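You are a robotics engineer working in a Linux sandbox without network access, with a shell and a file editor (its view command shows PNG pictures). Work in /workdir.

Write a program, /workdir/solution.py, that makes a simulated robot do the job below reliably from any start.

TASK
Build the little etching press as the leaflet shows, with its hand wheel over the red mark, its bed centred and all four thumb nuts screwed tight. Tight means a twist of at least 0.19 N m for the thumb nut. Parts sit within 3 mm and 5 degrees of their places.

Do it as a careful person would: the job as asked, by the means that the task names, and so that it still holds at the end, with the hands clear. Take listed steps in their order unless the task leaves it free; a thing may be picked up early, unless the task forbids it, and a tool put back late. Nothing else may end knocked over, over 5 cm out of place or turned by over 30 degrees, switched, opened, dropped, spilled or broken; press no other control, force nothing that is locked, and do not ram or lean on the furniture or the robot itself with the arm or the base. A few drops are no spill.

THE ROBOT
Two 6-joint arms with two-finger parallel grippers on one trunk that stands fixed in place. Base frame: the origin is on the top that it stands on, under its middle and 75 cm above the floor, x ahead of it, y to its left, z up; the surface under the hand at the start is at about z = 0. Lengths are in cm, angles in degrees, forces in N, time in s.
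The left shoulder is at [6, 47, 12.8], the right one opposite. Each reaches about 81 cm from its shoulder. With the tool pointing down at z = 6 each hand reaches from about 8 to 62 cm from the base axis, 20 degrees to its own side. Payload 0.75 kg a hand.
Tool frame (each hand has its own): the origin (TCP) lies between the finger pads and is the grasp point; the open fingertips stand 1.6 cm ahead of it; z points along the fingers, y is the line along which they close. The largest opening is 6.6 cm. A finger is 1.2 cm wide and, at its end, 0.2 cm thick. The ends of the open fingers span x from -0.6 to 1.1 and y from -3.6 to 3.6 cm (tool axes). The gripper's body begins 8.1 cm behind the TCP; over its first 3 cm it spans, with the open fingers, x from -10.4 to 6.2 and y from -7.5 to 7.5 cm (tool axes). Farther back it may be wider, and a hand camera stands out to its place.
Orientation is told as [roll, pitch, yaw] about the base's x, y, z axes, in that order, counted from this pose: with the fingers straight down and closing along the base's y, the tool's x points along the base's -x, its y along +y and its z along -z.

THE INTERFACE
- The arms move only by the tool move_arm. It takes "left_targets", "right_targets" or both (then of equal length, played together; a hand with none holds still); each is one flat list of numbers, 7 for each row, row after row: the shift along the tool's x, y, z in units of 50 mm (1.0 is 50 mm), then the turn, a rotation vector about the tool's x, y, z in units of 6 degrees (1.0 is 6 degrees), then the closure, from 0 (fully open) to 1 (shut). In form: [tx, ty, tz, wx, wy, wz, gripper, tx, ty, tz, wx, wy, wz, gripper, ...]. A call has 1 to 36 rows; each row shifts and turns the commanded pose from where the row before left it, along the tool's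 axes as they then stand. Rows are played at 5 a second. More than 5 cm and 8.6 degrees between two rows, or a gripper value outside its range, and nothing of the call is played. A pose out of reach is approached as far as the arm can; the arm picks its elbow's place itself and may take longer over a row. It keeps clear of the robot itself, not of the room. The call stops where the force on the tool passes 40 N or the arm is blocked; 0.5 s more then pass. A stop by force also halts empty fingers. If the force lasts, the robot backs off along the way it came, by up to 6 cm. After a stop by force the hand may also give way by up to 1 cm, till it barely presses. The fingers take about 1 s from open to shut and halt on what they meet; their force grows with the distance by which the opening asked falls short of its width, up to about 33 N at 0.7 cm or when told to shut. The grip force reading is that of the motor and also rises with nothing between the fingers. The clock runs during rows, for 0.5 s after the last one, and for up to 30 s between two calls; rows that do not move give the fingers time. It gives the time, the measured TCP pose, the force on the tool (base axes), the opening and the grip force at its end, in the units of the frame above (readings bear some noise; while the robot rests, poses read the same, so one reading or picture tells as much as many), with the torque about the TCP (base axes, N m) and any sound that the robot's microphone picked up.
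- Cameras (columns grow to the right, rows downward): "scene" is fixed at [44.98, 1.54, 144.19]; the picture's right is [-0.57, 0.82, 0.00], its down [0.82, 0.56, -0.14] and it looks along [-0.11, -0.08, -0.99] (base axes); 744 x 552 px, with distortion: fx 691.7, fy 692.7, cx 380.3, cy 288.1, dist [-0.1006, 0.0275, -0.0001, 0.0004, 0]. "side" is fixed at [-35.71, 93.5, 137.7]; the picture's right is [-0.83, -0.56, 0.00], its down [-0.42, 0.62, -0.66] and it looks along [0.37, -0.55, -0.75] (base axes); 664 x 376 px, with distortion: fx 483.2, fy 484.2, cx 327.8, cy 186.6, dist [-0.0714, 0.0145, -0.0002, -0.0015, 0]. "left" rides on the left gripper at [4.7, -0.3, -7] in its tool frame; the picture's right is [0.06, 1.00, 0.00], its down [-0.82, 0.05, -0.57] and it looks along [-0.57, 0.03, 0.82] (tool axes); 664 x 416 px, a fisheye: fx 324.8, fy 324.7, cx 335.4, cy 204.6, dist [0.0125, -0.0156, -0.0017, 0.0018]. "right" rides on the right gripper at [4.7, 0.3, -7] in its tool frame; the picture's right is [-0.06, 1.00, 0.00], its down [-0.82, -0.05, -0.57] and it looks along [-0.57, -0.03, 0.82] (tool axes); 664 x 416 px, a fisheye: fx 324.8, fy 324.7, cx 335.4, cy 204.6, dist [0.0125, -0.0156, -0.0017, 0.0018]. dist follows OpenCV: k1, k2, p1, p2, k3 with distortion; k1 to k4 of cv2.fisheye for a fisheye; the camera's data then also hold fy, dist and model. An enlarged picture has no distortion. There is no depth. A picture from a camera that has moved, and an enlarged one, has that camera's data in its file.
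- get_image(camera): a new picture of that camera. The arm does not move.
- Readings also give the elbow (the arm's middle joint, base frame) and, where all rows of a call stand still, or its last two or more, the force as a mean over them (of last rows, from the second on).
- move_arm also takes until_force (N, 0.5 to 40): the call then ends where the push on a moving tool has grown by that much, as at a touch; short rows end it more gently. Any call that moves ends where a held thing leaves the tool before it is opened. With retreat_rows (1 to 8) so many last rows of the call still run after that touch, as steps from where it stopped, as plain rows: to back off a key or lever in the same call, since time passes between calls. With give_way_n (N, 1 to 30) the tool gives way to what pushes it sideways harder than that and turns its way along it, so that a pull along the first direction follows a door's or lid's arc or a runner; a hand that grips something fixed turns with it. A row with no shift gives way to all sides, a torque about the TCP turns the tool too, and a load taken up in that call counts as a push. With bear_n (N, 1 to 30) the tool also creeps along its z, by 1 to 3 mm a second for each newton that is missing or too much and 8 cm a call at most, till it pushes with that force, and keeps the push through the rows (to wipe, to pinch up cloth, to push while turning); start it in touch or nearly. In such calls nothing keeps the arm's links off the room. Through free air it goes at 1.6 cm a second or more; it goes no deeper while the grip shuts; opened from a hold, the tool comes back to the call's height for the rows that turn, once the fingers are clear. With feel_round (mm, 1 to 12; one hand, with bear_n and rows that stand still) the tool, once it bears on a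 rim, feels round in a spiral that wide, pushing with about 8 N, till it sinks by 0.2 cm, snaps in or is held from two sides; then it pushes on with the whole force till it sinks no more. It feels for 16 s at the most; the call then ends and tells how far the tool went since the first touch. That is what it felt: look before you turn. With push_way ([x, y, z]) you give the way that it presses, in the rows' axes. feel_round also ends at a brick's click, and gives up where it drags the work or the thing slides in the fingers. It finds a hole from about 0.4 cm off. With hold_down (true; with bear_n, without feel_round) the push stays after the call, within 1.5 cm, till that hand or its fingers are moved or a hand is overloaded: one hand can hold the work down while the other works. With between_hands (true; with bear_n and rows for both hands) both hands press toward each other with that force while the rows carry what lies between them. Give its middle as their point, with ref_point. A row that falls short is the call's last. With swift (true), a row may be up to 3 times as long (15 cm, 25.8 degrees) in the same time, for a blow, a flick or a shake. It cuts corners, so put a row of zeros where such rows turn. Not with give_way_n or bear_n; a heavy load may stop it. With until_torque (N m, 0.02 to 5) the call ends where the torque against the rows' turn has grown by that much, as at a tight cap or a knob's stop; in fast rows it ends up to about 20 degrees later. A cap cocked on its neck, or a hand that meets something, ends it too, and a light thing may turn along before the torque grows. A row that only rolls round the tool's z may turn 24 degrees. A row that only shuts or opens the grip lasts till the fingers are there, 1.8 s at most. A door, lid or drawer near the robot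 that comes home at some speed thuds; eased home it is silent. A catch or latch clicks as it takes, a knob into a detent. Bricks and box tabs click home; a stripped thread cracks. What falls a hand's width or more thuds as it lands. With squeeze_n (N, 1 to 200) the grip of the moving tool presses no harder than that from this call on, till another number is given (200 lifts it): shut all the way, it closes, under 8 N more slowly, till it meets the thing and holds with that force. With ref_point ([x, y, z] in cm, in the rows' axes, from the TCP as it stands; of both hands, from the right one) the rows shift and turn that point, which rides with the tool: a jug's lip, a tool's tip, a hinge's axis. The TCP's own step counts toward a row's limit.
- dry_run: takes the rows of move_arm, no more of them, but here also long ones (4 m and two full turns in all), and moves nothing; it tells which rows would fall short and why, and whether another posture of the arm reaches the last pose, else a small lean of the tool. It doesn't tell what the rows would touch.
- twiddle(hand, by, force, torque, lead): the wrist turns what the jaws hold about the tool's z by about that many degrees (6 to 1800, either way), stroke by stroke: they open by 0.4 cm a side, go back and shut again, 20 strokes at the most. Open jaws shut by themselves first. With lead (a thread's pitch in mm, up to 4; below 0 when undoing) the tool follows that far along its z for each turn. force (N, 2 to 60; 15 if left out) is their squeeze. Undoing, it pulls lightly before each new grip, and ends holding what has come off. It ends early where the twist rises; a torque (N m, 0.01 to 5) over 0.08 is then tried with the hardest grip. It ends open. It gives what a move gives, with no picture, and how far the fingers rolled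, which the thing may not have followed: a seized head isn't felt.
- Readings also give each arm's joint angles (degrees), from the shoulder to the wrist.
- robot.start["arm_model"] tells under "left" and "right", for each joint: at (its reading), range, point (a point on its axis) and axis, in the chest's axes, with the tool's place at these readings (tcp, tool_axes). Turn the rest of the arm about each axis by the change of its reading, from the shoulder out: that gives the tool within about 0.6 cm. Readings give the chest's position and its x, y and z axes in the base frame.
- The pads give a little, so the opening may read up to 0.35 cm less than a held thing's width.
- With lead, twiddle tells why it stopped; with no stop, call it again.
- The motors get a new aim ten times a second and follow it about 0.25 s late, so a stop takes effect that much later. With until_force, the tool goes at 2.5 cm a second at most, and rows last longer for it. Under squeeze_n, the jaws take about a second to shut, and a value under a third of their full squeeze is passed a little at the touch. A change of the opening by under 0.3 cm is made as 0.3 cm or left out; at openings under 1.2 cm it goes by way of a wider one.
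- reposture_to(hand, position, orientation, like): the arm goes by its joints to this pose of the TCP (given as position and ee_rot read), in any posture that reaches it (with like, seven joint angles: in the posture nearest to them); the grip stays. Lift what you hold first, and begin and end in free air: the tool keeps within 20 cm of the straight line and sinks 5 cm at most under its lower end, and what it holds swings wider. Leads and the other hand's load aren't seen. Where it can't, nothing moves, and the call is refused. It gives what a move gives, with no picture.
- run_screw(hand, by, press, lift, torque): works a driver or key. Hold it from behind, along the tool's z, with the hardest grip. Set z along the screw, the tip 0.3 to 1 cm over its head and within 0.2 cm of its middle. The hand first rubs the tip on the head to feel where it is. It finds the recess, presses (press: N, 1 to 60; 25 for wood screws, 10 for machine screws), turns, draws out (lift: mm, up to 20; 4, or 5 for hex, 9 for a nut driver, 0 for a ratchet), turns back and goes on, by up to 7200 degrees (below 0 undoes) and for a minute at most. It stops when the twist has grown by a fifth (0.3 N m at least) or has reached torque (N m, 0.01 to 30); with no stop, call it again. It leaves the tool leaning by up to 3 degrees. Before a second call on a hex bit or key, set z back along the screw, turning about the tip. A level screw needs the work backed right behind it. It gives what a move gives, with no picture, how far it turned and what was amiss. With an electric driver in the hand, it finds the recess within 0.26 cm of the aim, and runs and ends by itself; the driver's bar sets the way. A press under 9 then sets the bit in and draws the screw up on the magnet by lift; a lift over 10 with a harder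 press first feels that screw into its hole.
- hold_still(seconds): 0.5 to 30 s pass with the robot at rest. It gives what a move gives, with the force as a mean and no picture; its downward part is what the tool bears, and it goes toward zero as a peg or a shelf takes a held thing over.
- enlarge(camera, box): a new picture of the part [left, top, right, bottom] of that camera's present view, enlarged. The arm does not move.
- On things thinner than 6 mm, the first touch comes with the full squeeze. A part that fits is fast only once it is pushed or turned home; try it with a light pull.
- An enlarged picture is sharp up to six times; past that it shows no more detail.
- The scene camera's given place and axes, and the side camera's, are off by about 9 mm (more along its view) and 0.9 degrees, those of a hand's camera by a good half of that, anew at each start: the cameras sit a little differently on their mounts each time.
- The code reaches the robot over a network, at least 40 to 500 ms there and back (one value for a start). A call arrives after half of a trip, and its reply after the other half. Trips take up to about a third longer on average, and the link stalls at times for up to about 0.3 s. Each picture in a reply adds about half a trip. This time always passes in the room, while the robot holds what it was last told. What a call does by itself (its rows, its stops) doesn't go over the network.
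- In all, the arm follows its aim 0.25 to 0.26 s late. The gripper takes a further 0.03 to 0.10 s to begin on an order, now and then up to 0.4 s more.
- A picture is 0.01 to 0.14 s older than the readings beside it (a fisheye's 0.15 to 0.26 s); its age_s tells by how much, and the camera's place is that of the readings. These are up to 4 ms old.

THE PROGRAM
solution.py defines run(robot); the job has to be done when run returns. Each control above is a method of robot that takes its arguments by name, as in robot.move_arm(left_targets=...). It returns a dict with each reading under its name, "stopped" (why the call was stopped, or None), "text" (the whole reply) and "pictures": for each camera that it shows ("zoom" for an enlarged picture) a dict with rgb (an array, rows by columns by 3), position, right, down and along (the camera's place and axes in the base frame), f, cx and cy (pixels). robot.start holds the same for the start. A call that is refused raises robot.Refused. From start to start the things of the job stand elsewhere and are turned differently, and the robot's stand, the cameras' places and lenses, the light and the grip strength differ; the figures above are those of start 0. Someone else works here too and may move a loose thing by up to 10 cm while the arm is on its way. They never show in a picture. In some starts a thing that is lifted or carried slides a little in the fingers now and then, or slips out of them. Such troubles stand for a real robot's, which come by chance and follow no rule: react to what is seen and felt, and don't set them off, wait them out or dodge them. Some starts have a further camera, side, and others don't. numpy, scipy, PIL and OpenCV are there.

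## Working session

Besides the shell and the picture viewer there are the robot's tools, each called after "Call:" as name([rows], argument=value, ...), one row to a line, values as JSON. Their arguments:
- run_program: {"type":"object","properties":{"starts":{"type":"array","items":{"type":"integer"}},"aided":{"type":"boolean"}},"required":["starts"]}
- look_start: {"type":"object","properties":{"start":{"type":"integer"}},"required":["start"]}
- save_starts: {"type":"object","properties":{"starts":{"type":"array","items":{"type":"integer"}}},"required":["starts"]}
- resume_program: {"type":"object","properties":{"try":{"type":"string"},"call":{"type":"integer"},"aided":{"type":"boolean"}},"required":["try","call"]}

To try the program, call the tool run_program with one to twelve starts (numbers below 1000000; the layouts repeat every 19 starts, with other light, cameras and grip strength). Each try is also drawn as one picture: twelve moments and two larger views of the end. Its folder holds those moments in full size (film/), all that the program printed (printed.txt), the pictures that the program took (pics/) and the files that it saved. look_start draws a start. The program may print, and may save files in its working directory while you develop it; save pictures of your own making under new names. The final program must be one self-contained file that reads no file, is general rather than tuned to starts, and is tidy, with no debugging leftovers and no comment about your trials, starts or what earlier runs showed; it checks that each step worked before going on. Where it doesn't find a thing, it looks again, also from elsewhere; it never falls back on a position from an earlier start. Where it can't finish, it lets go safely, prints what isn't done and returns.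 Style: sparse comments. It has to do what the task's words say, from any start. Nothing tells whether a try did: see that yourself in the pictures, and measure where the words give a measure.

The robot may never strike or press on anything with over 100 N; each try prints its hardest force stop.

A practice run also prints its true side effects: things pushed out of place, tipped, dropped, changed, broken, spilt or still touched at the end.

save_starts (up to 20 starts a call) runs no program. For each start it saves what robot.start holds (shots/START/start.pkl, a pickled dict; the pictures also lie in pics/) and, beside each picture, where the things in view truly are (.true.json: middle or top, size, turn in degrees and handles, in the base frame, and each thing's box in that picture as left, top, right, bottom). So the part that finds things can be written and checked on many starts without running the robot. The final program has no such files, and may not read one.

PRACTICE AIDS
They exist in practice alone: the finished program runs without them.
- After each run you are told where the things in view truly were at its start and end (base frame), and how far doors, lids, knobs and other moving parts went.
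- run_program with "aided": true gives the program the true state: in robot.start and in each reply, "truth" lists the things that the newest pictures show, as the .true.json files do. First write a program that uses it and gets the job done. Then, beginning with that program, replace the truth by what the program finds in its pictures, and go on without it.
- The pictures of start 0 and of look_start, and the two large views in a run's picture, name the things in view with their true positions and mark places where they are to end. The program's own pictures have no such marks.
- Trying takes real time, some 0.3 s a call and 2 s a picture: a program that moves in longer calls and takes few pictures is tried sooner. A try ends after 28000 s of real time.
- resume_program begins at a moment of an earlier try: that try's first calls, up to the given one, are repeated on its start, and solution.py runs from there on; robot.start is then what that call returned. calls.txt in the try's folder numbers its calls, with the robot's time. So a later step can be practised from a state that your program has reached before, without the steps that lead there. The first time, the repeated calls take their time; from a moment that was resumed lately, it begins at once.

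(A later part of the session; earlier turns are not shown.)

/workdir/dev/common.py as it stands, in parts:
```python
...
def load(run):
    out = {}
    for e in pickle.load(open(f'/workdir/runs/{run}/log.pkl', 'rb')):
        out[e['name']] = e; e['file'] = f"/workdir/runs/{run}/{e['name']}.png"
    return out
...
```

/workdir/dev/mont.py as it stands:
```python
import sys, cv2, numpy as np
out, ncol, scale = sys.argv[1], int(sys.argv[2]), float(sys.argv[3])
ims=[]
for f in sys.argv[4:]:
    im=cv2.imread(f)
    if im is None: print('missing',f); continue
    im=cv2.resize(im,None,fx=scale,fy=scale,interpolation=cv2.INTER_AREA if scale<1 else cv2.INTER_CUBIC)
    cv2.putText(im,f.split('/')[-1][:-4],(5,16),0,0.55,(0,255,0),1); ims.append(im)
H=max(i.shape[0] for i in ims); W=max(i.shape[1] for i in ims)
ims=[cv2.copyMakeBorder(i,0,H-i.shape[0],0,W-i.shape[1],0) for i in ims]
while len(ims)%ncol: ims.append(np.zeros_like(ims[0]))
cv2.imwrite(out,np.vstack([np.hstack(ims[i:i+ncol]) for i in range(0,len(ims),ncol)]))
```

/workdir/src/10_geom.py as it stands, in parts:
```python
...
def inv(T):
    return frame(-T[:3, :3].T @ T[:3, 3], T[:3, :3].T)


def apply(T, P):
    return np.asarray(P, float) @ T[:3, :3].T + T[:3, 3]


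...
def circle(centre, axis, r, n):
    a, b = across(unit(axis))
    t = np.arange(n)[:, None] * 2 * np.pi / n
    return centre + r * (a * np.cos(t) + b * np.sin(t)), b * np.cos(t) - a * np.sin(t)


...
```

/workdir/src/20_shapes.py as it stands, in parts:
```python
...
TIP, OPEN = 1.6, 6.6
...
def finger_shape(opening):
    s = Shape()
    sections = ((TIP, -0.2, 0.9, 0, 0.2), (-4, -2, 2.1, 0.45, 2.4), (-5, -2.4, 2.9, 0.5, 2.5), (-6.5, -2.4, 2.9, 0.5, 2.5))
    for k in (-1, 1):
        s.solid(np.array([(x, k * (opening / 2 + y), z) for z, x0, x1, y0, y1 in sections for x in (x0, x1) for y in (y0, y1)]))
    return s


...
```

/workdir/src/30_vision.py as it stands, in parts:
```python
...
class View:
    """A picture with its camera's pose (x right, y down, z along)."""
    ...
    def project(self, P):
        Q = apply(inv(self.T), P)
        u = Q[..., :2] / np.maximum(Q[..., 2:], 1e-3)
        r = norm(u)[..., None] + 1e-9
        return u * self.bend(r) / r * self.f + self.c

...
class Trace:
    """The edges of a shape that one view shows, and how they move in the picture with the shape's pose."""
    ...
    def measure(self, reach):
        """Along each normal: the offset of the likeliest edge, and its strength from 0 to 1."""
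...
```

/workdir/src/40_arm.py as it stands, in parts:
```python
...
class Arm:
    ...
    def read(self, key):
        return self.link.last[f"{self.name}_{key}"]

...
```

```bash
cd /workdir && cat src/50_plan.py dev/p_cal.py dev/p_fine.py dev/build.py
```

```text
# ---------------------------------------------------------------- free space

CRUISE = 14.5    # the hand and its load travel above this height


class Space:
    """What the arms have to keep clear of."""

    def __init__(self, arms, points, outer, far):
        self.outer, self.far = outer, far
        rings = [circle(np.r_[centre[:2], z], Z, r, 40)[0] for centre, r, heights in
                 [(np.zeros(2), 5, range(0, 40, 2))] + [(arm.shoulder, 10.5, (0.5,)) for arm in arms]
                 + [(arm.shoulder, 7.8, range(2, 18, 2)) for arm in arms] for z in heights]
        self.points = np.concatenate([points] + rings).astype(np.float32)

    def room(self, arm, Q):
        """How much room the joint limits and the elbow leave, in degrees or cm; below 0 where there is none."""
        Q = np.atleast_2d(Q)
        lo, hi = np.maximum(arm.limits[0] + 3, [-180, -180, 17, -110, 18, -180]), np.minimum(arm.limits[1] - 3, [180, 180, 155, 110, 180, 180])
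        waist, shoulder = np.radians(Q[:, :2].T)
        elbow = arm.side * (arm.shoulder[1] + arm.lengths[0] * np.cos(shoulder) * np.sin(waist))
        elbow = np.where(np.cos(shoulder) < 0, self.outer - 7.5 - elbow, 9)
        return np.nan_to_num(np.minimum(np.minimum(Q - lo, hi - Q).min(1) / 3, elbow), nan=-9)

    def clearance(self, shape, poses, floor=0.0, cap=1.5):
        """How far a shape at each of the poses stays from everything."""
        poses = np.reshape(poses, (-1, 4, 4))
        hull = shape.hull @ poses[:, :3, :3].transpose(0, 2, 1) + poses[:, None, :3, 3]
        slope = (self.far + 0.7 * hull[..., 2] - hull[..., 0]) * 0.8
        clear = np.minimum(np.minimum(hull[..., 2] - floor, slope), self.outer - np.abs(hull[..., 1])).min(1).clip(max=cap)
        for i, T in enumerate(poses):
            if clear[i] > 0:
                near = self.points[((self.points > hull[i].min(0) - cap) & (self.points < hull[i].max(0) + cap)).all(1)]
                if len(near):
                    clear[i] = min(clear[i], shape.distance(apply(inv(T), near), cap).min())
        return clear

    def route(self, arm, shape, goal):
        """A path of joint angles to goal that goes up and over everything, or None."""
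        a, b, _ = arm.lengths

        def polar(q):
            upper, fore = np.radians([q[1], q[1] + q[2]])
            return np.r_[q[0], a * np.cos(upper) + b * np.cos(fore), -a * np.sin(upper) - b * np.sin(fore), q[3], q[1] + q[2] + q[4], q[5]]

        def joints(P):
            elbow = np.arccos(np.clip((P[:, 1] ** 2 + P[:, 2] ** 2 - a * a - b * b) / (2 * a * b), -1, 1))
            shoulder = np.degrees(-np.arctan2(P[:, 2], P[:, 1]) - np.arctan2(b * np.sin(elbow), a + b * np.cos(elbow)))
            return np.c_[P[:, 0], shoulder, np.degrees(elbow), P[:, 3], P[:, 4] - shoulder - np.degrees(elbow), P[:, 5]]

        def lowest(P):
            T = arm.body.poses(joints(P))
            return (T[:, 2, :3] @ shape.hull.T).min(1) + T[:, 2, 3]

        def raised(p, by):
            h = p[2] + max(by, 0)
            p = np.r_[p[0], np.clip(p[1], 29, np.sqrt((a + b - 1.2) ** 2 - h * h)), h, p[3:]]
            p[4] -= max(0, joints(p[None])[0, 4] - arm.limits[1, 4] + 6)
            return p

        first, last = polar(arm.q), polar(goal)
        paths = [[first, last]] if norm(arm.body.poses(goal)[0, :3, 3] - arm.pose[:3, 3]) < 8 or lowest(np.linspace(first, last, 9)).min() > CRUISE else []
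        for extra, direct in itertools.product((0, 2, 5, 9), (0, 0.5)):
            ends = [raised(p, CRUISE + extra - lowest(p[None])[0]) for p in (first, last)]
            bends = [np.r_[p[:2], p[2] + direct * (end[2] - p[2]), p[3:]] for p, end in zip((first, last), ends)]
            paths.append([first, bends[0], *ends, bends[1], last])
        start, end = np.minimum(self.clearance(shape, arm.body.poses([arm.q, goal])), 1.0)
        for points in paths:
            P = np.concatenate([np.linspace(p, n, 3 + int(norm((n - p) * [0.6, 0.8, 0.8, 0.3, 0.3, 0.15])))[1:] for p, n in zip(points, points[1:])])
            Q = joints(P)
            if self.room(arm, Q).min() > min(-0.5, self.room(arm, arm.q)[0] - 0.5):
                if self.clearance(shape, arm.body.poses(Q)).min() >= min(start, end) - 0.15:
                    return Q
        return None
import pickle, time
np.set_printoptions(precision=2, suppress=True, linewidth=200)
LOG = []
def save(name, v, **k):
    cv2.imwrite(name + '.png', v.rgb[..., ::-1])
    LOG.append(dict(name=name, T=v.T.copy(), f=v.f, c=v.c, dist=v.dist, fisheye=v.fisheye, q=getattr(v, 'q', None), arm=getattr(getattr(v, 'arm', None), 'name', None), **k))
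def run(robot):
    link = Link(robot); arms = [Arm(link, n) for n in ('left', 'right')]
    low = [t for t in robot.start['truth'] if t['name'] == 'top press roller'][0]['centre']
    B = frame((low[0] - 6.6, low[1] + 30.3, PLATE))
    space = Space(arms, apply(B, BASE.edges[:, :3]), 59.5, 50)
    hand = hand_shape(OPEN)
    def travel(arm, T):
        Q = space.route(arm, hand, arm.body.joints(T)[0])
        if Q is None: print('no route', T[:3, 3]); return False
        arm.bias[:] = 0; arm.follow(Q); return True
    def park(arm): travel(arm, frame((33, 44 * arm.side, 25), DOWN))
    for arm in arms:
        q0 = arm.q; arm.anchor(); print('anchor', arm.q - q0, arm.aim - arm.q, link.last['clock']); park(arm)
    v = link.picture('scene'); save('scene', v)
    for i, c in enumerate(((20, -40), (20, 0), (30, 25), (40, -25))):
        u = v.project(np.array([*c, 0.])); u = np.clip(u, [124, 92], [620, 460]); save(f'scene{i}', link.picture('scene', [u[0] - 124, u[1] - 92, u[0] + 124, u[1] + 92]))
    xs, ys = np.meshgrid(np.arange(0, 54, 2.), np.arange(-59, 56, 2.)); cells = np.c_[xs.ravel(), ys.ravel(), 0 * xs.ravel() + 1]
    cells = cells[np.min([norm(cells[:, :2] - a.shoulder[:2]) for a in arms], 0) > 11]; cells = cells[(norm(cells[:, :2]) > 5) & ((cells[:, 0] > 10) | (np.abs(cells[:, 1]) < 45))]
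    seen = np.zeros(len(cells))
    def quality(v): 
        d = cells - v.T[:3, 3]; return v.sees(cells) * ramp(-d[:, 2] / norm(d) ** 2, 1 / 60, 1 / 42)
    for arm in arms:
        az = heading(B[:3, 3] - arm.shoulder); views = []
        for i, (spin, out, side) in enumerate(((0, 5, 0), (70, 30, 0), (140, 15, 25), (60, 10, -25), (-60, 35, 15), (-130, 10, -20), (-50, 10, 28))):
            for lean in range(0, 40, 5):
                R = rot([0, 0, az]) @ rot([side, -out - lean, 0]) @ rot([0, 0, spin]) @ DOWN
                T = frame(B[:3, 3] + 3 * Z - R @ (arm.body.camera[:3, 3] + 24 * np.array([-0.33, 0, 0.94])), R)
                T[2, 3] = max(T[2, 3], 17.5)
                if space.room(arm, arm.body.joints(T))[0] > 0 and space.clearance(hand, T)[0] > 1: break
            else: print('skip', i); continue
            if not travel(arm, T): continue
            miss = gap(T, arm.pose); v = arm.look(); t0 = time.process_time()
            for k in range(4):
                f = Fit([v], BASE, B, loose(0.7, 3.0) if i < 3 else loose(.3, 1), v.T[:3, 3])
                if f.score > 0.55: break
            f = Fit([v], BASE, f.T, loose(0.5, 2.0), v.T[:3, 3], search=False)
            cam = B @ inv(f.T) @ v.T; e = gap(cam, v.T)
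            r = arm.body.learn(v.q, cam, f.cov) if f.score > 0.5 else None
            print(arm.name, i, lean, 'miss', miss, f'score {f.score:.2f} n {f.count}', 'pred', e, r, f'{time.process_time() - t0:.1f}s'); views.append(v)
        print(arm.name, 'x', arm.body.x, 'sd', np.sqrt(np.diag(arm.body.doubt)))
        for i, v in enumerate(views): arm.mount(v, v.q); save(f'{arm.name}_cal{i}', v, mount=arm.body.camera); seen = np.maximum(seen, quality(v))
        cands = []
        for r, a, spin, out in itertools.product((26, 34, 42), range(-20, 101, 15), (0, 90, 180, 270), (-25, 0)):
            R = rot([0, 0, -a * arm.side]) @ rot([0, -out, 0]) @ rot([0, 0, spin]) @ DOWN
            T = frame(np.r_[arm.shoulder[:2], 24] + rot([0, 0, -a * arm.side]) @ (r * X), R); q = arm.body.joints(T)[0]
            if space.room(arm, q)[0] > 0 and space.clearance(hand, T)[0] > 1: cands.append((T, quality(arm.mount(arm.lens, q))))
        mine = cells[:, 1] * arm.side > -8; plan = []; s = seen.copy()
        for i in range(9):
            gain = [np.sum(np.maximum(qq - s, 0) * mine) for _, qq in cands]; k = int(np.argmax(gain))
            if gain[k] < 3: break
            plan.append(cands[k][0]); s = np.maximum(s, cands[k][1])
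        print('survey', len(cands), len(plan), 'unseen', np.sum((s < .5) & mine), link.last['clock'])
        for i in range(len(plan)):
            T = plan.pop(int(np.argmin([norm((arm.body.joints(t)[0] - arm.q) * [2, 1, 1, 1, 1, 1]) for t in plan])))
            if travel(arm, T): v = arm.look(); save(f'{arm.name}_sur{i}', v, mount=arm.body.camera); seen = np.maximum(seen, quality(v))
        print('surveyed', link.last['clock'])
        for k, p in enumerate(((-3, 5 * arm.side, 15), (3, -5 * arm.side * 0, 15), (0, 5 * arm.side, 15))):
            T = frame(apply(B, p) + Z, rot([0, 0, 90 * k * -arm.side]) @ DOWN)
            if not space.room(arm, arm.body.joints(T))[0] > 0: continue
            travel(arm, T); errs = [gap(T, arm.pose)]
            for j in range(5): arm.trim(); arm.glide(T); errs.append(gap(T, arm.pose))
            for j in range(4): T = shifted(T, -0.5 * Z); arm.trim(); arm.glide(T); errs.append(gap(T, arm.pose))
            LOG.append(dict(name=f'{arm.name}_pos{k}', errs=np.array(errs), bias=arm.bias.copy()))
        park(arm)
    L, R = arms
    for i, spin in enumerate((0, 90, 180, 45)):
        travel(L, frame((24, 16, 19), rot([0, 0, spin - 120]) @ DOWN))
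        if i == 0: travel(R, frame((24, -10, 27), rot([0, 0, 90]) @ rot([0, -72, 0]) @ DOWN))
        if i == 3: L.grip(1.8)
        u = R.mount(R.lens, R.q).project(apply(L.pose, (0, 0, -8))); u = np.clip(u, 110, [550, 300])
        save(f'side{i}', R.look([u[0] - 110, u[1] - 110, u[0] + 110, u[1] + 110]), tool=L.pose, w=L.read('grip_width'))
    pickle.dump(dict(log=LOG, B=B, truth=robot.start['truth']), open('log.pkl', 'wb'))
    print('.' * 2000)
import pickle
def run(robot):
    link = Link(robot); arm = Arm(link, 'left'); log = {}
    space = Space([arm], np.zeros((0, 3)), 59.5, 50)
    def rec(k): log.setdefault(k, []).append(dict(aim=arm.aim.copy(), q=arm.q, T=arm.reading, j=arm.read('joint angles'), F=arm.read('wrist_force'), t=link.last['clock']))
    p = (33, 3, 16) if link.last['right_position'][0] > 33 else (33, 14, 16)
    T = frame(p, DOWN); g = arm.body.joints(T)[0]
    arm.anchor()
    for how in ('rows', 'repo'):
        for j, d in ((0, .03), (4, .08), (3, .08), (1, .04), (2, .05)):
            e = np.eye(6)[j]
            arm.follow(np.linspace(arm.q, g - 2 * e, 30)); arm.follow([g]); rec((how, j))
            for i in range(16):
                if how == 'rows': arm.play([arm.aim + d * e])
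                else:
                    arm.aim = arm.aim + d * e; arm.order = shifted(forward(arm.aim, arm.lengths)[0], arm.shoulder)
                    arm.command('reposture_to', hand='left', position=arm.order[:3, 3].tolist(), orientation=Rotation.from_matrix(arm.order[:3, :3] @ DOWN).as_euler('xyz', degrees=True).tolist(), like=list(arm.read('joint angles')))
                rec((how, j))
    for i in range(8): link.call('hold_still', seconds=.5); rec('hold')
    pickle.dump(log, open('fine.pkl', 'wb'))
import glob, sys
files = sorted(glob.glob('/workdir/src/*.py'))
extra = sys.argv[1:]
if extra and extra[0].startswith('--upto='):
    n = extra.pop(0)[7:]; files = [f for f in files if f.split('/')[-1][:2] <= n]
open('/workdir/solution.py', 'w').write('\n'.join(open(f).read().rstrip('\n') + '\n' for f in files + extra))
compile(open('/workdir/solution.py').read(), 'solution.py', 'exec')
```

```bash
cd /workdir && cat > dev/fine1.py <<'E'
import pickle, numpy as np
np.set_printoptions(precision=2, suppress=True, linewidth=220)
for s in (8,14):
    L = pickle.load(open(f'runs/009_start{s}/fine.pkl','rb'))
    print('start', s)
    for k, v in L.items():
        if k == 'hold':
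            print(k, np.array([e['q'] for e in v]).std(0)); continue
        how, j = k
        A = np.array([e['aim'] for e in v]); Q = np.array([e['q'] for e in v])
        print(k, 'dt', round((v[-1]['t']-v[0]['t'])/16,2), 'lag0', A[0]-Q[0])
        print('   aim', A[:,j]-A[0,j]); print('   q  ', Q[:,j]-Q[0,j]); print('   others end', Q[-1]-Q[0])
E
python3 dev/fine1.py; cat dev/common.py; cat runs/009_start8/calls.txt | head -20
```

```text
start 8
('rows', 0) dt 0.84 lag0 [-0.08 -2.6   0.7   0.09 -0.45 -0.44]
   aim [0.   0.03 0.06 0.09 0.12 0.15 0.18 0.21 0.24 0.27 0.3  0.33 0.36 0.39 0.42 0.45 0.48]
   q   [ 0.    0.01  0.01  0.02  0.01  0.03  0.01  0.01  0.01 -0.02  0.02 -0.01 -0.    0.01  0.01  0.06  0.06]
   others end [ 0.06 -0.6   0.6   0.09 -0.05 -0.14]
('rows', 4) dt 0.85 lag0 [-0.17 -2.23 -0.09  0.05  0.31  0.4 ]
   aim [0.   0.08 0.16 0.24 0.32 0.4  0.48 0.56 0.64 0.72 0.8  0.88 0.96 1.04 1.12 1.2  1.28]
   q   [0.   0.13 0.   0.95 0.99 1.05 0.89 0.98 0.82 0.82 1.45 1.55 1.5  1.53 1.41 1.43 1.45]
   others end [-0.1  -0.57  0.14  0.05  1.45  0.2 ]
('rows', 3) dt 0.84 lag0 [ 0.28 -2.61  0.86  0.15 -0.46  0.43]
   aim [0.   0.08 0.16 0.24 0.32 0.4  0.48 0.56 0.64 0.72 0.8  0.88 0.96 1.04 1.12 1.2  1.28]
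   q   [0.   0.22 0.28 0.28 0.28 0.28 0.28 0.48 0.48 0.86 1.   1.02 1.02 0.96 0.96 0.96 1.15]
   others end [ 0.07 -0.46  0.52  1.15 -0.29  0.14]
('rows', 1) dt 0.85 lag0 [ 0.24 -1.29  0.47 -0.12 -0.61 -0.24]
   aim [0.   0.04 0.08 0.12 0.16 0.2  0.24 0.28 0.32 0.36 0.4  0.44 0.48 0.52 0.56 0.6  0.64]
   q   [ 0.    0.04 -0.    0.07  0.05  0.02 -0.   -0.    0.    0.06  0.07  0.1   0.25  0.31  0.34  0.25  0.28]
   others end [ 0.03  0.28  0.78 -0.18 -0.96 -0.27]
('rows', 2) dt 0.84 lag0 [-0.21 -2.06  0.29  0.05  0.18  0.26]
   aim [0.   0.05 0.1  0.15 0.2  0.25 0.3  0.35 0.4  0.45 0.5  0.55 0.6  0.65 0.7  0.75 0.8 ]
   q   [0.   0.62 0.59 0.68 0.65 0.66 0.61 0.59 0.68 0.68 0.78 1.04 1.11 1.13 1.4  1.46 1.42]
   others end [-0.24 -0.27  1.42  0.03  0.24  0.07]
('repo', 0) dt 0.84 lag0 [ 0.06 -2.65  0.64  0.15 -0.19 -0.3 ]
   aim [0.   0.03 0.06 0.09 0.12 0.15 0.18 0.21 0.24 0.27 0.3  0.33 0.36 0.39 0.42 0.45 0.48]
   q   [0.   0.02 0.03 0.02 0.03 0.04 0.04 0.07 0.07 0.07 0.08 0.09 0.1  0.1  0.11 0.25 0.27]
   others end [ 0.27 -0.75  0.81  0.05  0.02 -0.13]
('repo', 4) dt 0.84 lag0 [-0.25 -2.2   0.28  0.01 -0.12  0.42]
   aim [0.   0.08 0.16 0.24 0.32 0.4  0.48 0.56 0.64 0.72 0.8  0.88 0.96 1.04 1.12 1.2  1.28]
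   q   [ 0.    0.23 -0.24 -0.23 -0.22  0.82  0.37  0.36  0.37  0.77  0.76  0.8   0.83  0.91  0.93  0.9   0.69]
   others end [-0.11 -0.68  1.02  0.05  0.69  0.19]
('repo', 3) dt 0.84 lag0 [ 0.3  -0.6  -0.92  0.36 -0.17 -0.26]
   aim [0.   0.08 0.16 0.24 0.32 0.4  0.48 0.56 0.64 0.72 0.8  0.88 0.96 1.04 1.12 1.2  1.28]
   q   [0.   0.09 0.09 0.41 0.41 0.41 0.5  0.91 0.99 0.99 1.04 0.99 0.99 0.99 1.04 1.35 1.35]
   others end [ 0.18  0.29 -0.41  1.35 -0.36 -0.15]
('repo', 1) dt 0.85 lag0 [ 0.27 -0.72  0.27 -0.04 -0.45  0.12]
   aim [0.   0.04 0.08 0.12 0.16 0.2  0.24 0.28 0.32 0.36 0.4  0.44 0.48 0.52 0.56 0.6  0.64]
   q   [ 0.    0.01  0.03  0.02  0.05 -0.02 -0.04  0.01  0.08  0.11  0.01  0.29  0.3   0.29  0.31  0.41  0.28]
   others end [ 0.1   0.28  0.97 -0.18 -0.78  0.1 ]
('repo', 2) dt 0.84 lag0 [-0.26 -2.    0.46 -0.05 -0.43 -0.32]
   aim [0.   0.05 0.1  0.15 0.2  0.25 0.3  0.35 0.4  0.45 0.5  0.55 0.6  0.65 0.7  0.75 0.8 ]
   q   [0.   0.69 0.85 1.07 1.11 1.14 1.29 1.33 1.41 1.37 1.3  1.21 1.35 1.41 1.44 1.44 1.69]
   others end [-0.13 -0.45  1.69  0.09 -0.71 -0.13]
hold [0.02 0.04 0.04 0.   0.01 0.04]
start 14
('rows', 0) dt 0.81 lag0 [ 0.21 -0.22 -1.2  -0.03 -0.08 -0.24]
   aim [0.   0.03 0.06 0.09 0.12 0.15 0.18 0.21 0.24 0.27 0.3  0.33 0.36 0.39 0.42 0.45 0.48]
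   q   [0.   0.01 0.04 0.04 0.05 0.08 0.18 0.22 0.22 0.24 0.24 0.21 0.36 0.33 0.33 0.34 0.38]
   others end [ 0.38  0.41 -0.7  -0.05  0.08 -0.12]
('rows', 4) dt 0.81 lag0 [ 0.3  -1.64 -0.09 -0.05  0.3   0.14]
   aim [0.   0.08 0.16 0.24 0.32 0.4  0.48 0.56 0.64 0.72 0.8  0.88 0.96 1.04 1.12 1.2  1.28]
   q   [0.   0.21 0.2  0.21 0.48 0.5  0.51 0.89 0.9  0.92 0.86 1.27 1.13 1.13 1.12 1.28 1.28]
   others end [ 0.15 -0.23  0.22 -0.12  1.28  0.07]
('rows', 3) dt 0.82 lag0 [ 0.34 -1.86  0.27  0.31 -0.16  0.46]
   aim [0.   0.08 0.16 0.24 0.32 0.4  0.48 0.56 0.64 0.72 0.8  0.88 0.96 1.04 1.12 1.2  1.28]
   q   [0.   0.14 0.14 0.14 0.14 0.4  0.49 0.49 0.49 0.49 1.17 1.06 1.22 1.22 1.22 1.23 1.23]
   others end [ 0.29 -0.45  0.63  1.23 -0.28  0.3 ]
('rows', 1) dt 0.81 lag0 [ 0.27 -0.51 -0.28  0.07  0.28  0.29]
   aim [0.   0.04 0.08 0.12 0.16 0.2  0.24 0.28 0.32 0.36 0.4  0.44 0.48 0.52 0.56 0.6  0.64]
   q   [0.   0.26 0.27 0.26 0.27 0.27 0.27 0.27 0.28 0.29 0.35 0.36 0.4  0.39 0.41 0.33 0.41]
   others end [ 0.05  0.41  0.17 -0.01  0.2  -0.04]
('rows', 2) dt 0.81 lag0 [-0.21  0.   -0.59  0.1   0.35  0.26]
   aim [0.   0.05 0.1  0.15 0.2  0.25 0.3  0.35 0.4  0.45 0.5  0.55 0.6  0.65 0.7  0.75 0.8 ]
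   q   [0.   0.14 0.18 0.23 0.27 0.3  0.29 0.48 0.43 0.45 0.44 0.45 0.56 0.56 0.58 0.5  0.55]
   others end [-0.06  0.37  0.55  0.04  0.21  0.24]
('repo', 0) dt 0.81 lag0 [ 0.16 -1.52 -0.74 -0.14 -0.06 -0.3 ]
   aim [0.   0.03 0.06 0.09 0.12 0.15 0.18 0.21 0.24 0.27 0.3  0.33 0.36 0.39 0.42 0.45 0.48]
   q   [0.   0.   0.01 0.02 0.07 0.04 0.12 0.1  0.13 0.17 0.17 0.19 0.34 0.33 0.37 0.39 0.42]
   others end [ 0.42 -0.16 -0.27 -0.19  0.2  -0.06]
('repo', 4) dt 0.81 lag0 [-0.2  -0.37 -0.82  0.01  0.04  0.19]
   aim [0.   0.08 0.16 0.24 0.32 0.4  0.48 0.56 0.64 0.72 0.8  0.88 0.96 1.04 1.12 1.2  1.28]
   q   [0.   0.06 0.05 0.05 0.07 0.68 0.71 0.72 0.73 0.68 0.65 0.65 0.63 1.31 1.41 1.33 1.34]
   others end [-0.03  0.23 -0.23 -0.06  1.34  0.18]
('repo', 3) dt 0.82 lag0 [ 0.06 -1.6  -0.1   0.34 -0.34 -0.25]
   aim [0.   0.08 0.16 0.24 0.32 0.4  0.48 0.56 0.64 0.72 0.8  0.88 0.96 1.04 1.12 1.2  1.28]
   q   [0.   0.17 0.17 0.17 0.38 0.38 0.61 0.61 0.61 0.8  0.8  0.8  0.98 0.98 1.15 1.23 1.47]
   others end [ 0.   -0.26  0.33  1.47 -0.34 -0.12]
('repo', 1) dt 0.82 lag0 [-0.35 -0.32  0.05  0.04 -0.16 -0.1 ]
   aim [0.   0.04 0.08 0.12 0.16 0.2  0.24 0.28 0.32 0.36 0.4  0.44 0.48 0.52 0.56 0.6  0.64]
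   q   [0.   0.24 0.25 0.27 0.26 0.27 0.27 0.29 0.27 0.34 0.33 0.44 0.45 0.47 0.46 0.68 0.69]
   others end [-0.11  0.69  0.5   0.05 -0.19 -0.01]
('repo', 2) dt 0.81 lag0 [-0.25 -0.36  0.03 -0.09 -0.25 -0.4 ]
   aim [0.   0.05 0.1  0.15 0.2  0.25 0.3  0.35 0.4  0.45 0.5  0.55 0.6  0.65 0.7  0.75 0.8 ]
   q   [0.   0.24 0.32 0.27 0.31 0.65 0.7  0.73 0.77 0.75 0.8  0.87 0.9  0.84 1.12 1.14 1.26]
   others end [-0.14  0.1   1.26  0.03 -0.22 -0.14]
hold [0.01 0.04 0.03 0.   0.05 0.01]
import pickle, sys, time
for f in ('src/10_geom.py', 'dev/shapes_p.py', 'src/30_vision.py'): exec(open('/workdir/' + f).read())
np.set_printoptions(precision=2, suppress=True, linewidth=200)
def toolpose(L, h): return frame(L[h+'_position'], Rotation.from_euler('xyz', L[h+'_ee_rot'], degrees=True).as_matrix() @ DOWN)
def load(run):
    out = {}
    for e in pickle.load(open(f'/workdir/runs/{run}/log.pkl', 'rb')):
        out[e['name']] = e; e['file'] = f"/workdir/runs/{run}/{e['name']}.png"
    return out
def view(e):
    v = View(dict(e['pic'], rgb=cv2.imread(e['file'])[..., ::-1]))
    if e['cam'] in ('left', 'right'):
        v.blind = [(finger_occ(e['read'][e['cam'] + '_grip_width']), inv(v.T) @ toolpose(e['read'], e['cam']))]
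    return v
def overlay(v, shape, T, others=(), scale=1, im=None):
    if im is None: im = cv2.resize(np.ascontiguousarray(v.rgb[..., ::-1]), None, fx=scale, fy=scale, interpolation=cv2.INTER_CUBIC)
    t = Trace(v, shape, T, T[:3, 3], others)
    if len(t.uv) < 4: return im
    o, s = t.measure(3)
    for u, oo, ss in zip(t.uv, o, s):
        cv2.circle(im, tuple((((u + .5) * scale - .5) * 16).round().astype(int)), 20, (0, 255, 0) if ss > .4 and abs(oo) < 1 else (255, 0, 255), -1, cv2.LINE_AA, 4)
    return im
def mont(ims, ncol, out='/workdir/pics/m.png', scale=1):
    ims = [cv2.resize(i, None, fx=scale, fy=scale, interpolation=cv2.INTER_AREA) for i in ims]
    H = max(i.shape[0] for i in ims); W = max(i.shape[1] for i in ims)
    ims = [cv2.copyMakeBorder(i, 0, H - i.shape[0], 0, W - i.shape[1], 0) for i in ims]
    while len(ims) % ncol: ims.append(np.zeros_like(ims[0]))
    cv2.imwrite(out, np.vstack([np.hstack(ims[i:i + ncol]) for i in range(0, len(ims), ncol)]))
def refine_params(maker, keys, items, rounds=4, sig=0.3):
    """items: list of [views, T]"""
    for it in range(rounds):
        sh = maker(G); rows = []; n = len(keys); M = len(items)
        H = np.diag(np.r_[np.full(n, 1 / sig ** 2), np.full(6 * M, 1e-2)]); Js = []; os_ = []; ss = []
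        for m, item in enumerate(items):
            vs, T = item
            for v in vs:
                t = Trace(v, sh, T, T[:3, 3], ()); o, s = t.measure(10 if it < rounds - 2 else 3)
                J = np.zeros((len(o), n + 6 * M)); J[:, n + 6 * m:n + 6 * m + 6] = t.Jn
                eye = apply(inv(T), v.T[:3, 3])
                for i, k in enumerate(keys):
                    P = maker(dict(G, **{k: G[k] + 1e-4})).outline(eye)[0][t.index]
                    J[:, i] = np.sum((v.project(apply(T, P)) - t.uv) * t.normal, 1) / 1e-4
                Js.append(J); os_.append(o); ss.append(s)
        J, o, s = np.concatenate(Js), np.concatenate(os_), np.concatenate(ss); step = np.zeros(J.shape[1])
        for width in ((4, 3, 2, 1.5, 1, 1) if it < rounds - 2 else (1, 1, .8, .8)):
            w = s / (1 + ((o - J @ step) / width) ** 2) ** 2
            A = J.T @ (w[:, None] * J) + H; step = np.linalg.solve(A, J.T @ (w * o))
        for i, k in enumerate(keys): G[k] += step[i]
        for m, item in enumerate(items): item[1] = twist(step[n + 6 * m:n + 6 * m + 6], item[1][:3, 3]) @ item[1]
    sd = np.sqrt(np.diag(np.linalg.inv(A)))
    print(' '.join(f'{k}={G[k]:.3f}({sd[i]:.3f})' for i, k in enumerate(keys)), 'score', np.mean(s * np.exp(-(o / 1.3) ** 2)).round(2))
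1 0.8 s reposture_to
2 4.7 s move_arm
3 5.6 s move_arm
4 6.5 s move_arm
5 7.3 s move_arm
6 8.1 s move_arm
7 8.9 s move_arm
8 9.8 s move_arm
9 10.6 s move_arm
10 11.4 s move_arm
11 12.3 s move_arm
12 13.2 s move_arm
13 14.1 s move_arm
14 14.9 s move_arm
15 15.7 s move_arm
16 16.6 s move_arm
17 17.4 s move_arm
18 18.2 s move_arm
19 19.1 s move_arm
20 19.9 s move_arm
```

```bash
cd /workdir
ls runs/008_start17 runs/008_start3 | head -80; python3 dev/mont.py pics/m.png 3 0.9 runs/008_start17/right_sur*.png
```

```text
runs/008_start17:
calls.txt
film
film.png
left_cal0.png
left_cal1.png
left_cal2.png
left_cal3.png
left_cal4.png
left_cal5.png
left_cal6.png
left_sur0.png
left_sur1.png
left_sur2.png
left_sur3.png
left_sur4.png
left_sur5.png
left_sur6.png
log.pkl
pics
printed.txt
right_cal0.png
right_cal1.png
right_cal2.png
right_cal3.png
right_cal4.png
right_cal5.png
right_cal6.png
right_sur0.png
right_sur1.png
right_sur2.png
right_sur3.png
right_sur4.png
scene.png
scene0.png
scene1.png
scene2.png
scene3.png
side0.png
side1.png
side2.png
side3.png
solution.py

runs/008_start3:
calls.txt
film
film.png
left_cal0.png
left_cal1.png
left_cal2.png
left_cal3.png
left_cal4.png
left_cal5.png
left_cal6.png
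left_sur0.png
left_sur1.png
left_sur2.png
left_sur3.png
left_sur4.png
left_sur5.png
log.pkl
pics
printed.txt
right_cal0.png
right_cal1.png
right_cal2.png
right_cal3.png
right_cal4.png
right_cal5.png
right_cal6.png
right_sur0.png
right_sur1.png
right_sur2.png
right_sur3.png
right_sur4.png
right_sur5.png
right_sur6.png
scene.png
scene0.png
```

View /workdir/pics/m.png

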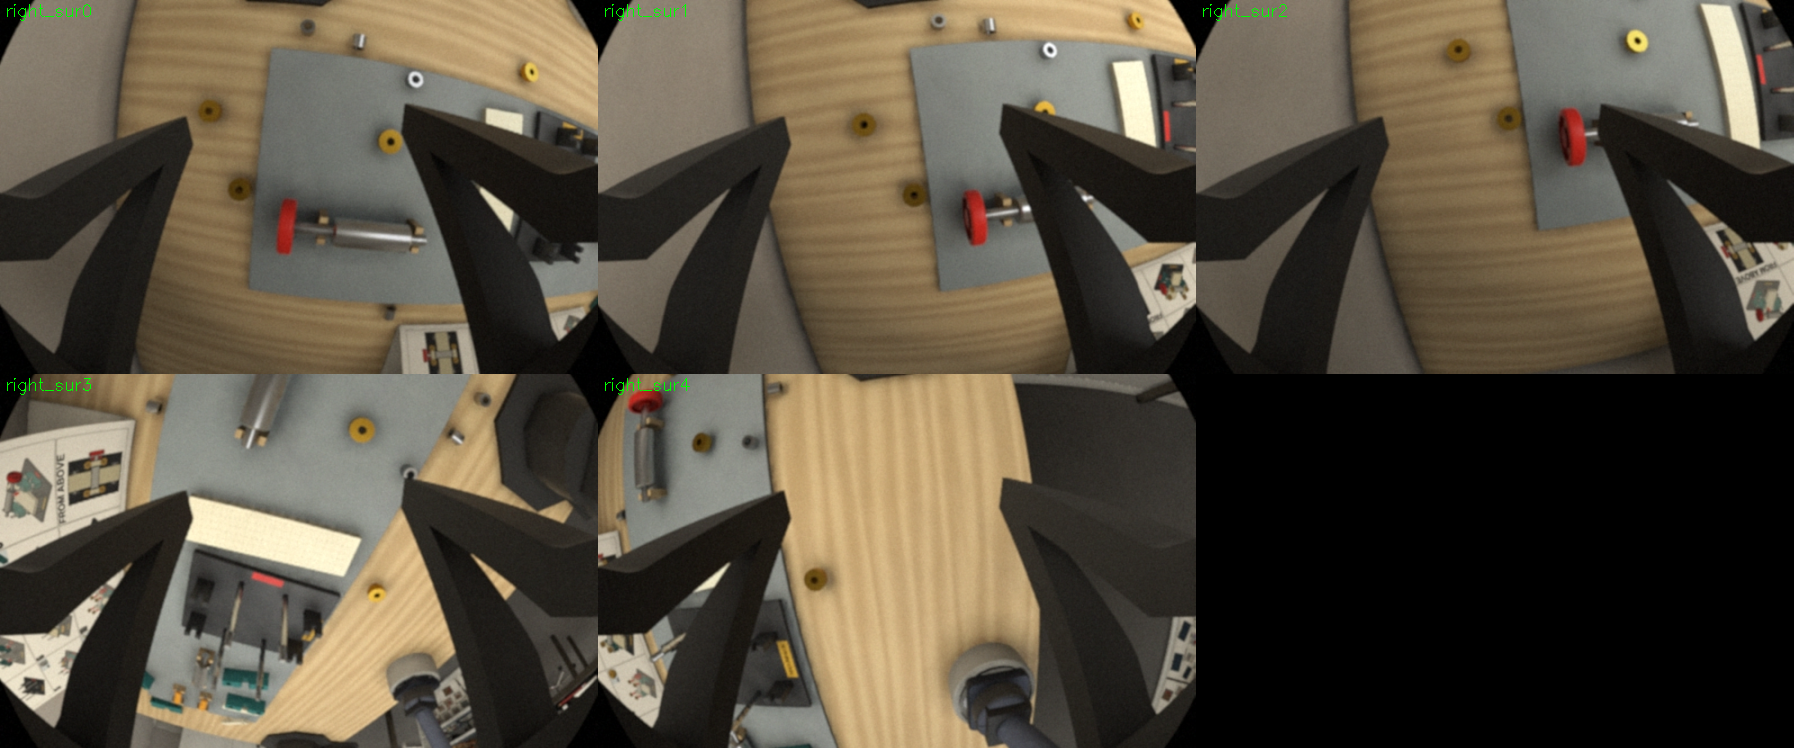

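```bash
cd /workdir && cat > dev/off.py <<'E'
import pickle, sys, time, glob
for f in sorted(glob.glob('/workdir/src/*.py')): exec(compile(open(f).read(), f, 'exec'))
np.set_printoptions(precision=2, suppress=True, linewidth=200)
def mkview(e, file):
    T = e['T']
    v = View(dict(rgb=cv2.imread(file)[..., ::-1], position=T[:3, 3], right=T[:3, 0], down=T[:3, 1], along=T[:3, 2], f=e['f'][0], fy=e['f'][1], cx=e['c'][0], cy=e['c'][1], dist=e['dist'], model='fisheye' if e['fisheye'] else None))
    if e.get('mount') is not None: v.blind = [(finger_shape(e.get('w', OPEN)), inv(e['mount']))]
    return v
def load8(run):
    D = pickle.load(open(f'/workdir/runs/{run}/log.pkl', 'rb'))
    return D, {e['name']: (e, mkview(e, f"/workdir/runs/{run}/{e['name']}.png")) for e in D['log'] if 'T' in e}
def bgr(v, scale=1): return cv2.resize(np.ascontiguousarray(v.rgb[..., ::-1]), None, fx=scale, fy=scale, interpolation=cv2.INTER_CUBIC)
def overlay(v, shape, T, others=(), scale=1, im=None, r=20):
    if im is None: im = bgr(v, scale)
    t = Trace(v, shape, T, T[:3, 3], others)
    if len(t.uv) < 4: return im
    o, s = t.measure(3)
    for u, oo, ss in zip(t.uv, o, s):
        cv2.circle(im, tuple((((u + .5) * scale - .5) * 16).round().astype(int)), r, (0, 255, 0) if ss > .4 and abs(oo) < 1 else (255, 0, 255), -1, cv2.LINE_AA, 4)
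    return im
def mont(ims, ncol, out='/workdir/pics/m.png', scale=1):
    ims = [cv2.resize(i, None, fx=scale, fy=scale, interpolation=cv2.INTER_AREA) for i in ims]
    H = max(i.shape[0] for i in ims); W = max(i.shape[1] for i in ims)
    ims = [cv2.copyMakeBorder(i, 0, H - i.shape[0], 0, W - i.shape[1], 0) for i in ims]
    while len(ims) % ncol: ims.append(np.zeros_like(ims[0]))
    cv2.imwrite(out, np.vstack([np.hstack(ims[i:i + ncol]) for i in range(0, len(ims), ncol)]))
E
cat > dev/hand1.py <<'E'
exec(open('/workdir/dev/off.py').read())
D, V = load8('008_start3')
for e in D['log']:
    if 'errs' in e: print(e['name'], '\n', e['errs'][:, :3].T)
ims = []
for i in range(4):
    e, v = V[f'side{i}']; im = bgr(v, 1.4); im = (255 * (im / 255.) ** 0.6).astype(np.uint8)
    T = e['tool']; eye = apply(inv(T), v.T[:3, 3]); print(i, eye, e['w'])
    a = Y if abs(eye[0]) > abs(eye[1]) else X
    for u in range(-12, 13, 2):
        for z in range(2, -18, -2):
            p = v.project(apply(T, a * u + Z * z)) * 1.4
            cv2.circle(im, tuple(p.round().astype(int)), 3 if u == 0 or z in (0, -8) else 2, (0, 0, 255) if u == 0 or z in (0, -8) else (0, 255, 255), -1)
    cv2.putText(im, f"{'y' if a[1] else 'x'}+", tuple((v.project(apply(T, a * 10)) * 1.4).astype(int)), 0, 1, (0, 0, 255), 2)
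    ims.append(im)
mont(ims, 2)
E
python3 dev/hand1.py
```

```text
left_pos0 
 [[-0.09 -0.14 -0.01  0.05  0.09  0.19  0.13 -0.22 -0.07  0.04]
 [ 0.18 -0.09 -0.05  0.05  0.05 -0.15 -0.13  0.11  0.04 -0.05]
 [ 0.13 -0.08 -0.03  0.08 -0.18  0.34  0.06 -0.13 -0.15  0.16]]
left_pos2 
 [[-0.05  0.04  0.03 -0.14  0.1   0.04  0.01  0.02 -0.1  -0.  ]
 [ 0.08 -0.12  0.    0.06 -0.13 -0.04 -0.01 -0.03  0.14  0.04]
 [-0.08  0.06 -0.01 -0.02 -0.06 -0.02  0.19 -0.11  0.06 -0.12]]
right_pos0 
 [[ 0.08  0.06 -0.01 -0.15 -0.04 -0.01 -0.05  0.07 -0.02  0.08]
 [ 0.01 -0.11  0.06  0.01  0.07  0.05 -0.12  0.1   0.02 -0.04]
 [ 0.09  0.01 -0.03  0.08 -0.06 -0.05 -0.08  0.22 -0.01  0.05]]
right_pos2 
 [[ 0.15  0.01 -0.05 -0.07 -0.09 -0.14  0.05  0.   -0.06  0.06]
 [-0.06 -0.08  0.1   0.01  0.09  0.    0.03 -0.06 -0.06  0.05]
 [ 0.12 -0.03 -0.05 -0.01  0.14 -0.2   0.23 -0.14  0.06 -0.06]]
0 [-29.75  17.41  -5.43] 6.59
1 [-17.58 -29.75  -5.44] 6.59
2 [ 29.76 -17.67  -5.25] 6.59
3 [-33.2   -8.48  -5.14] 1.8
```

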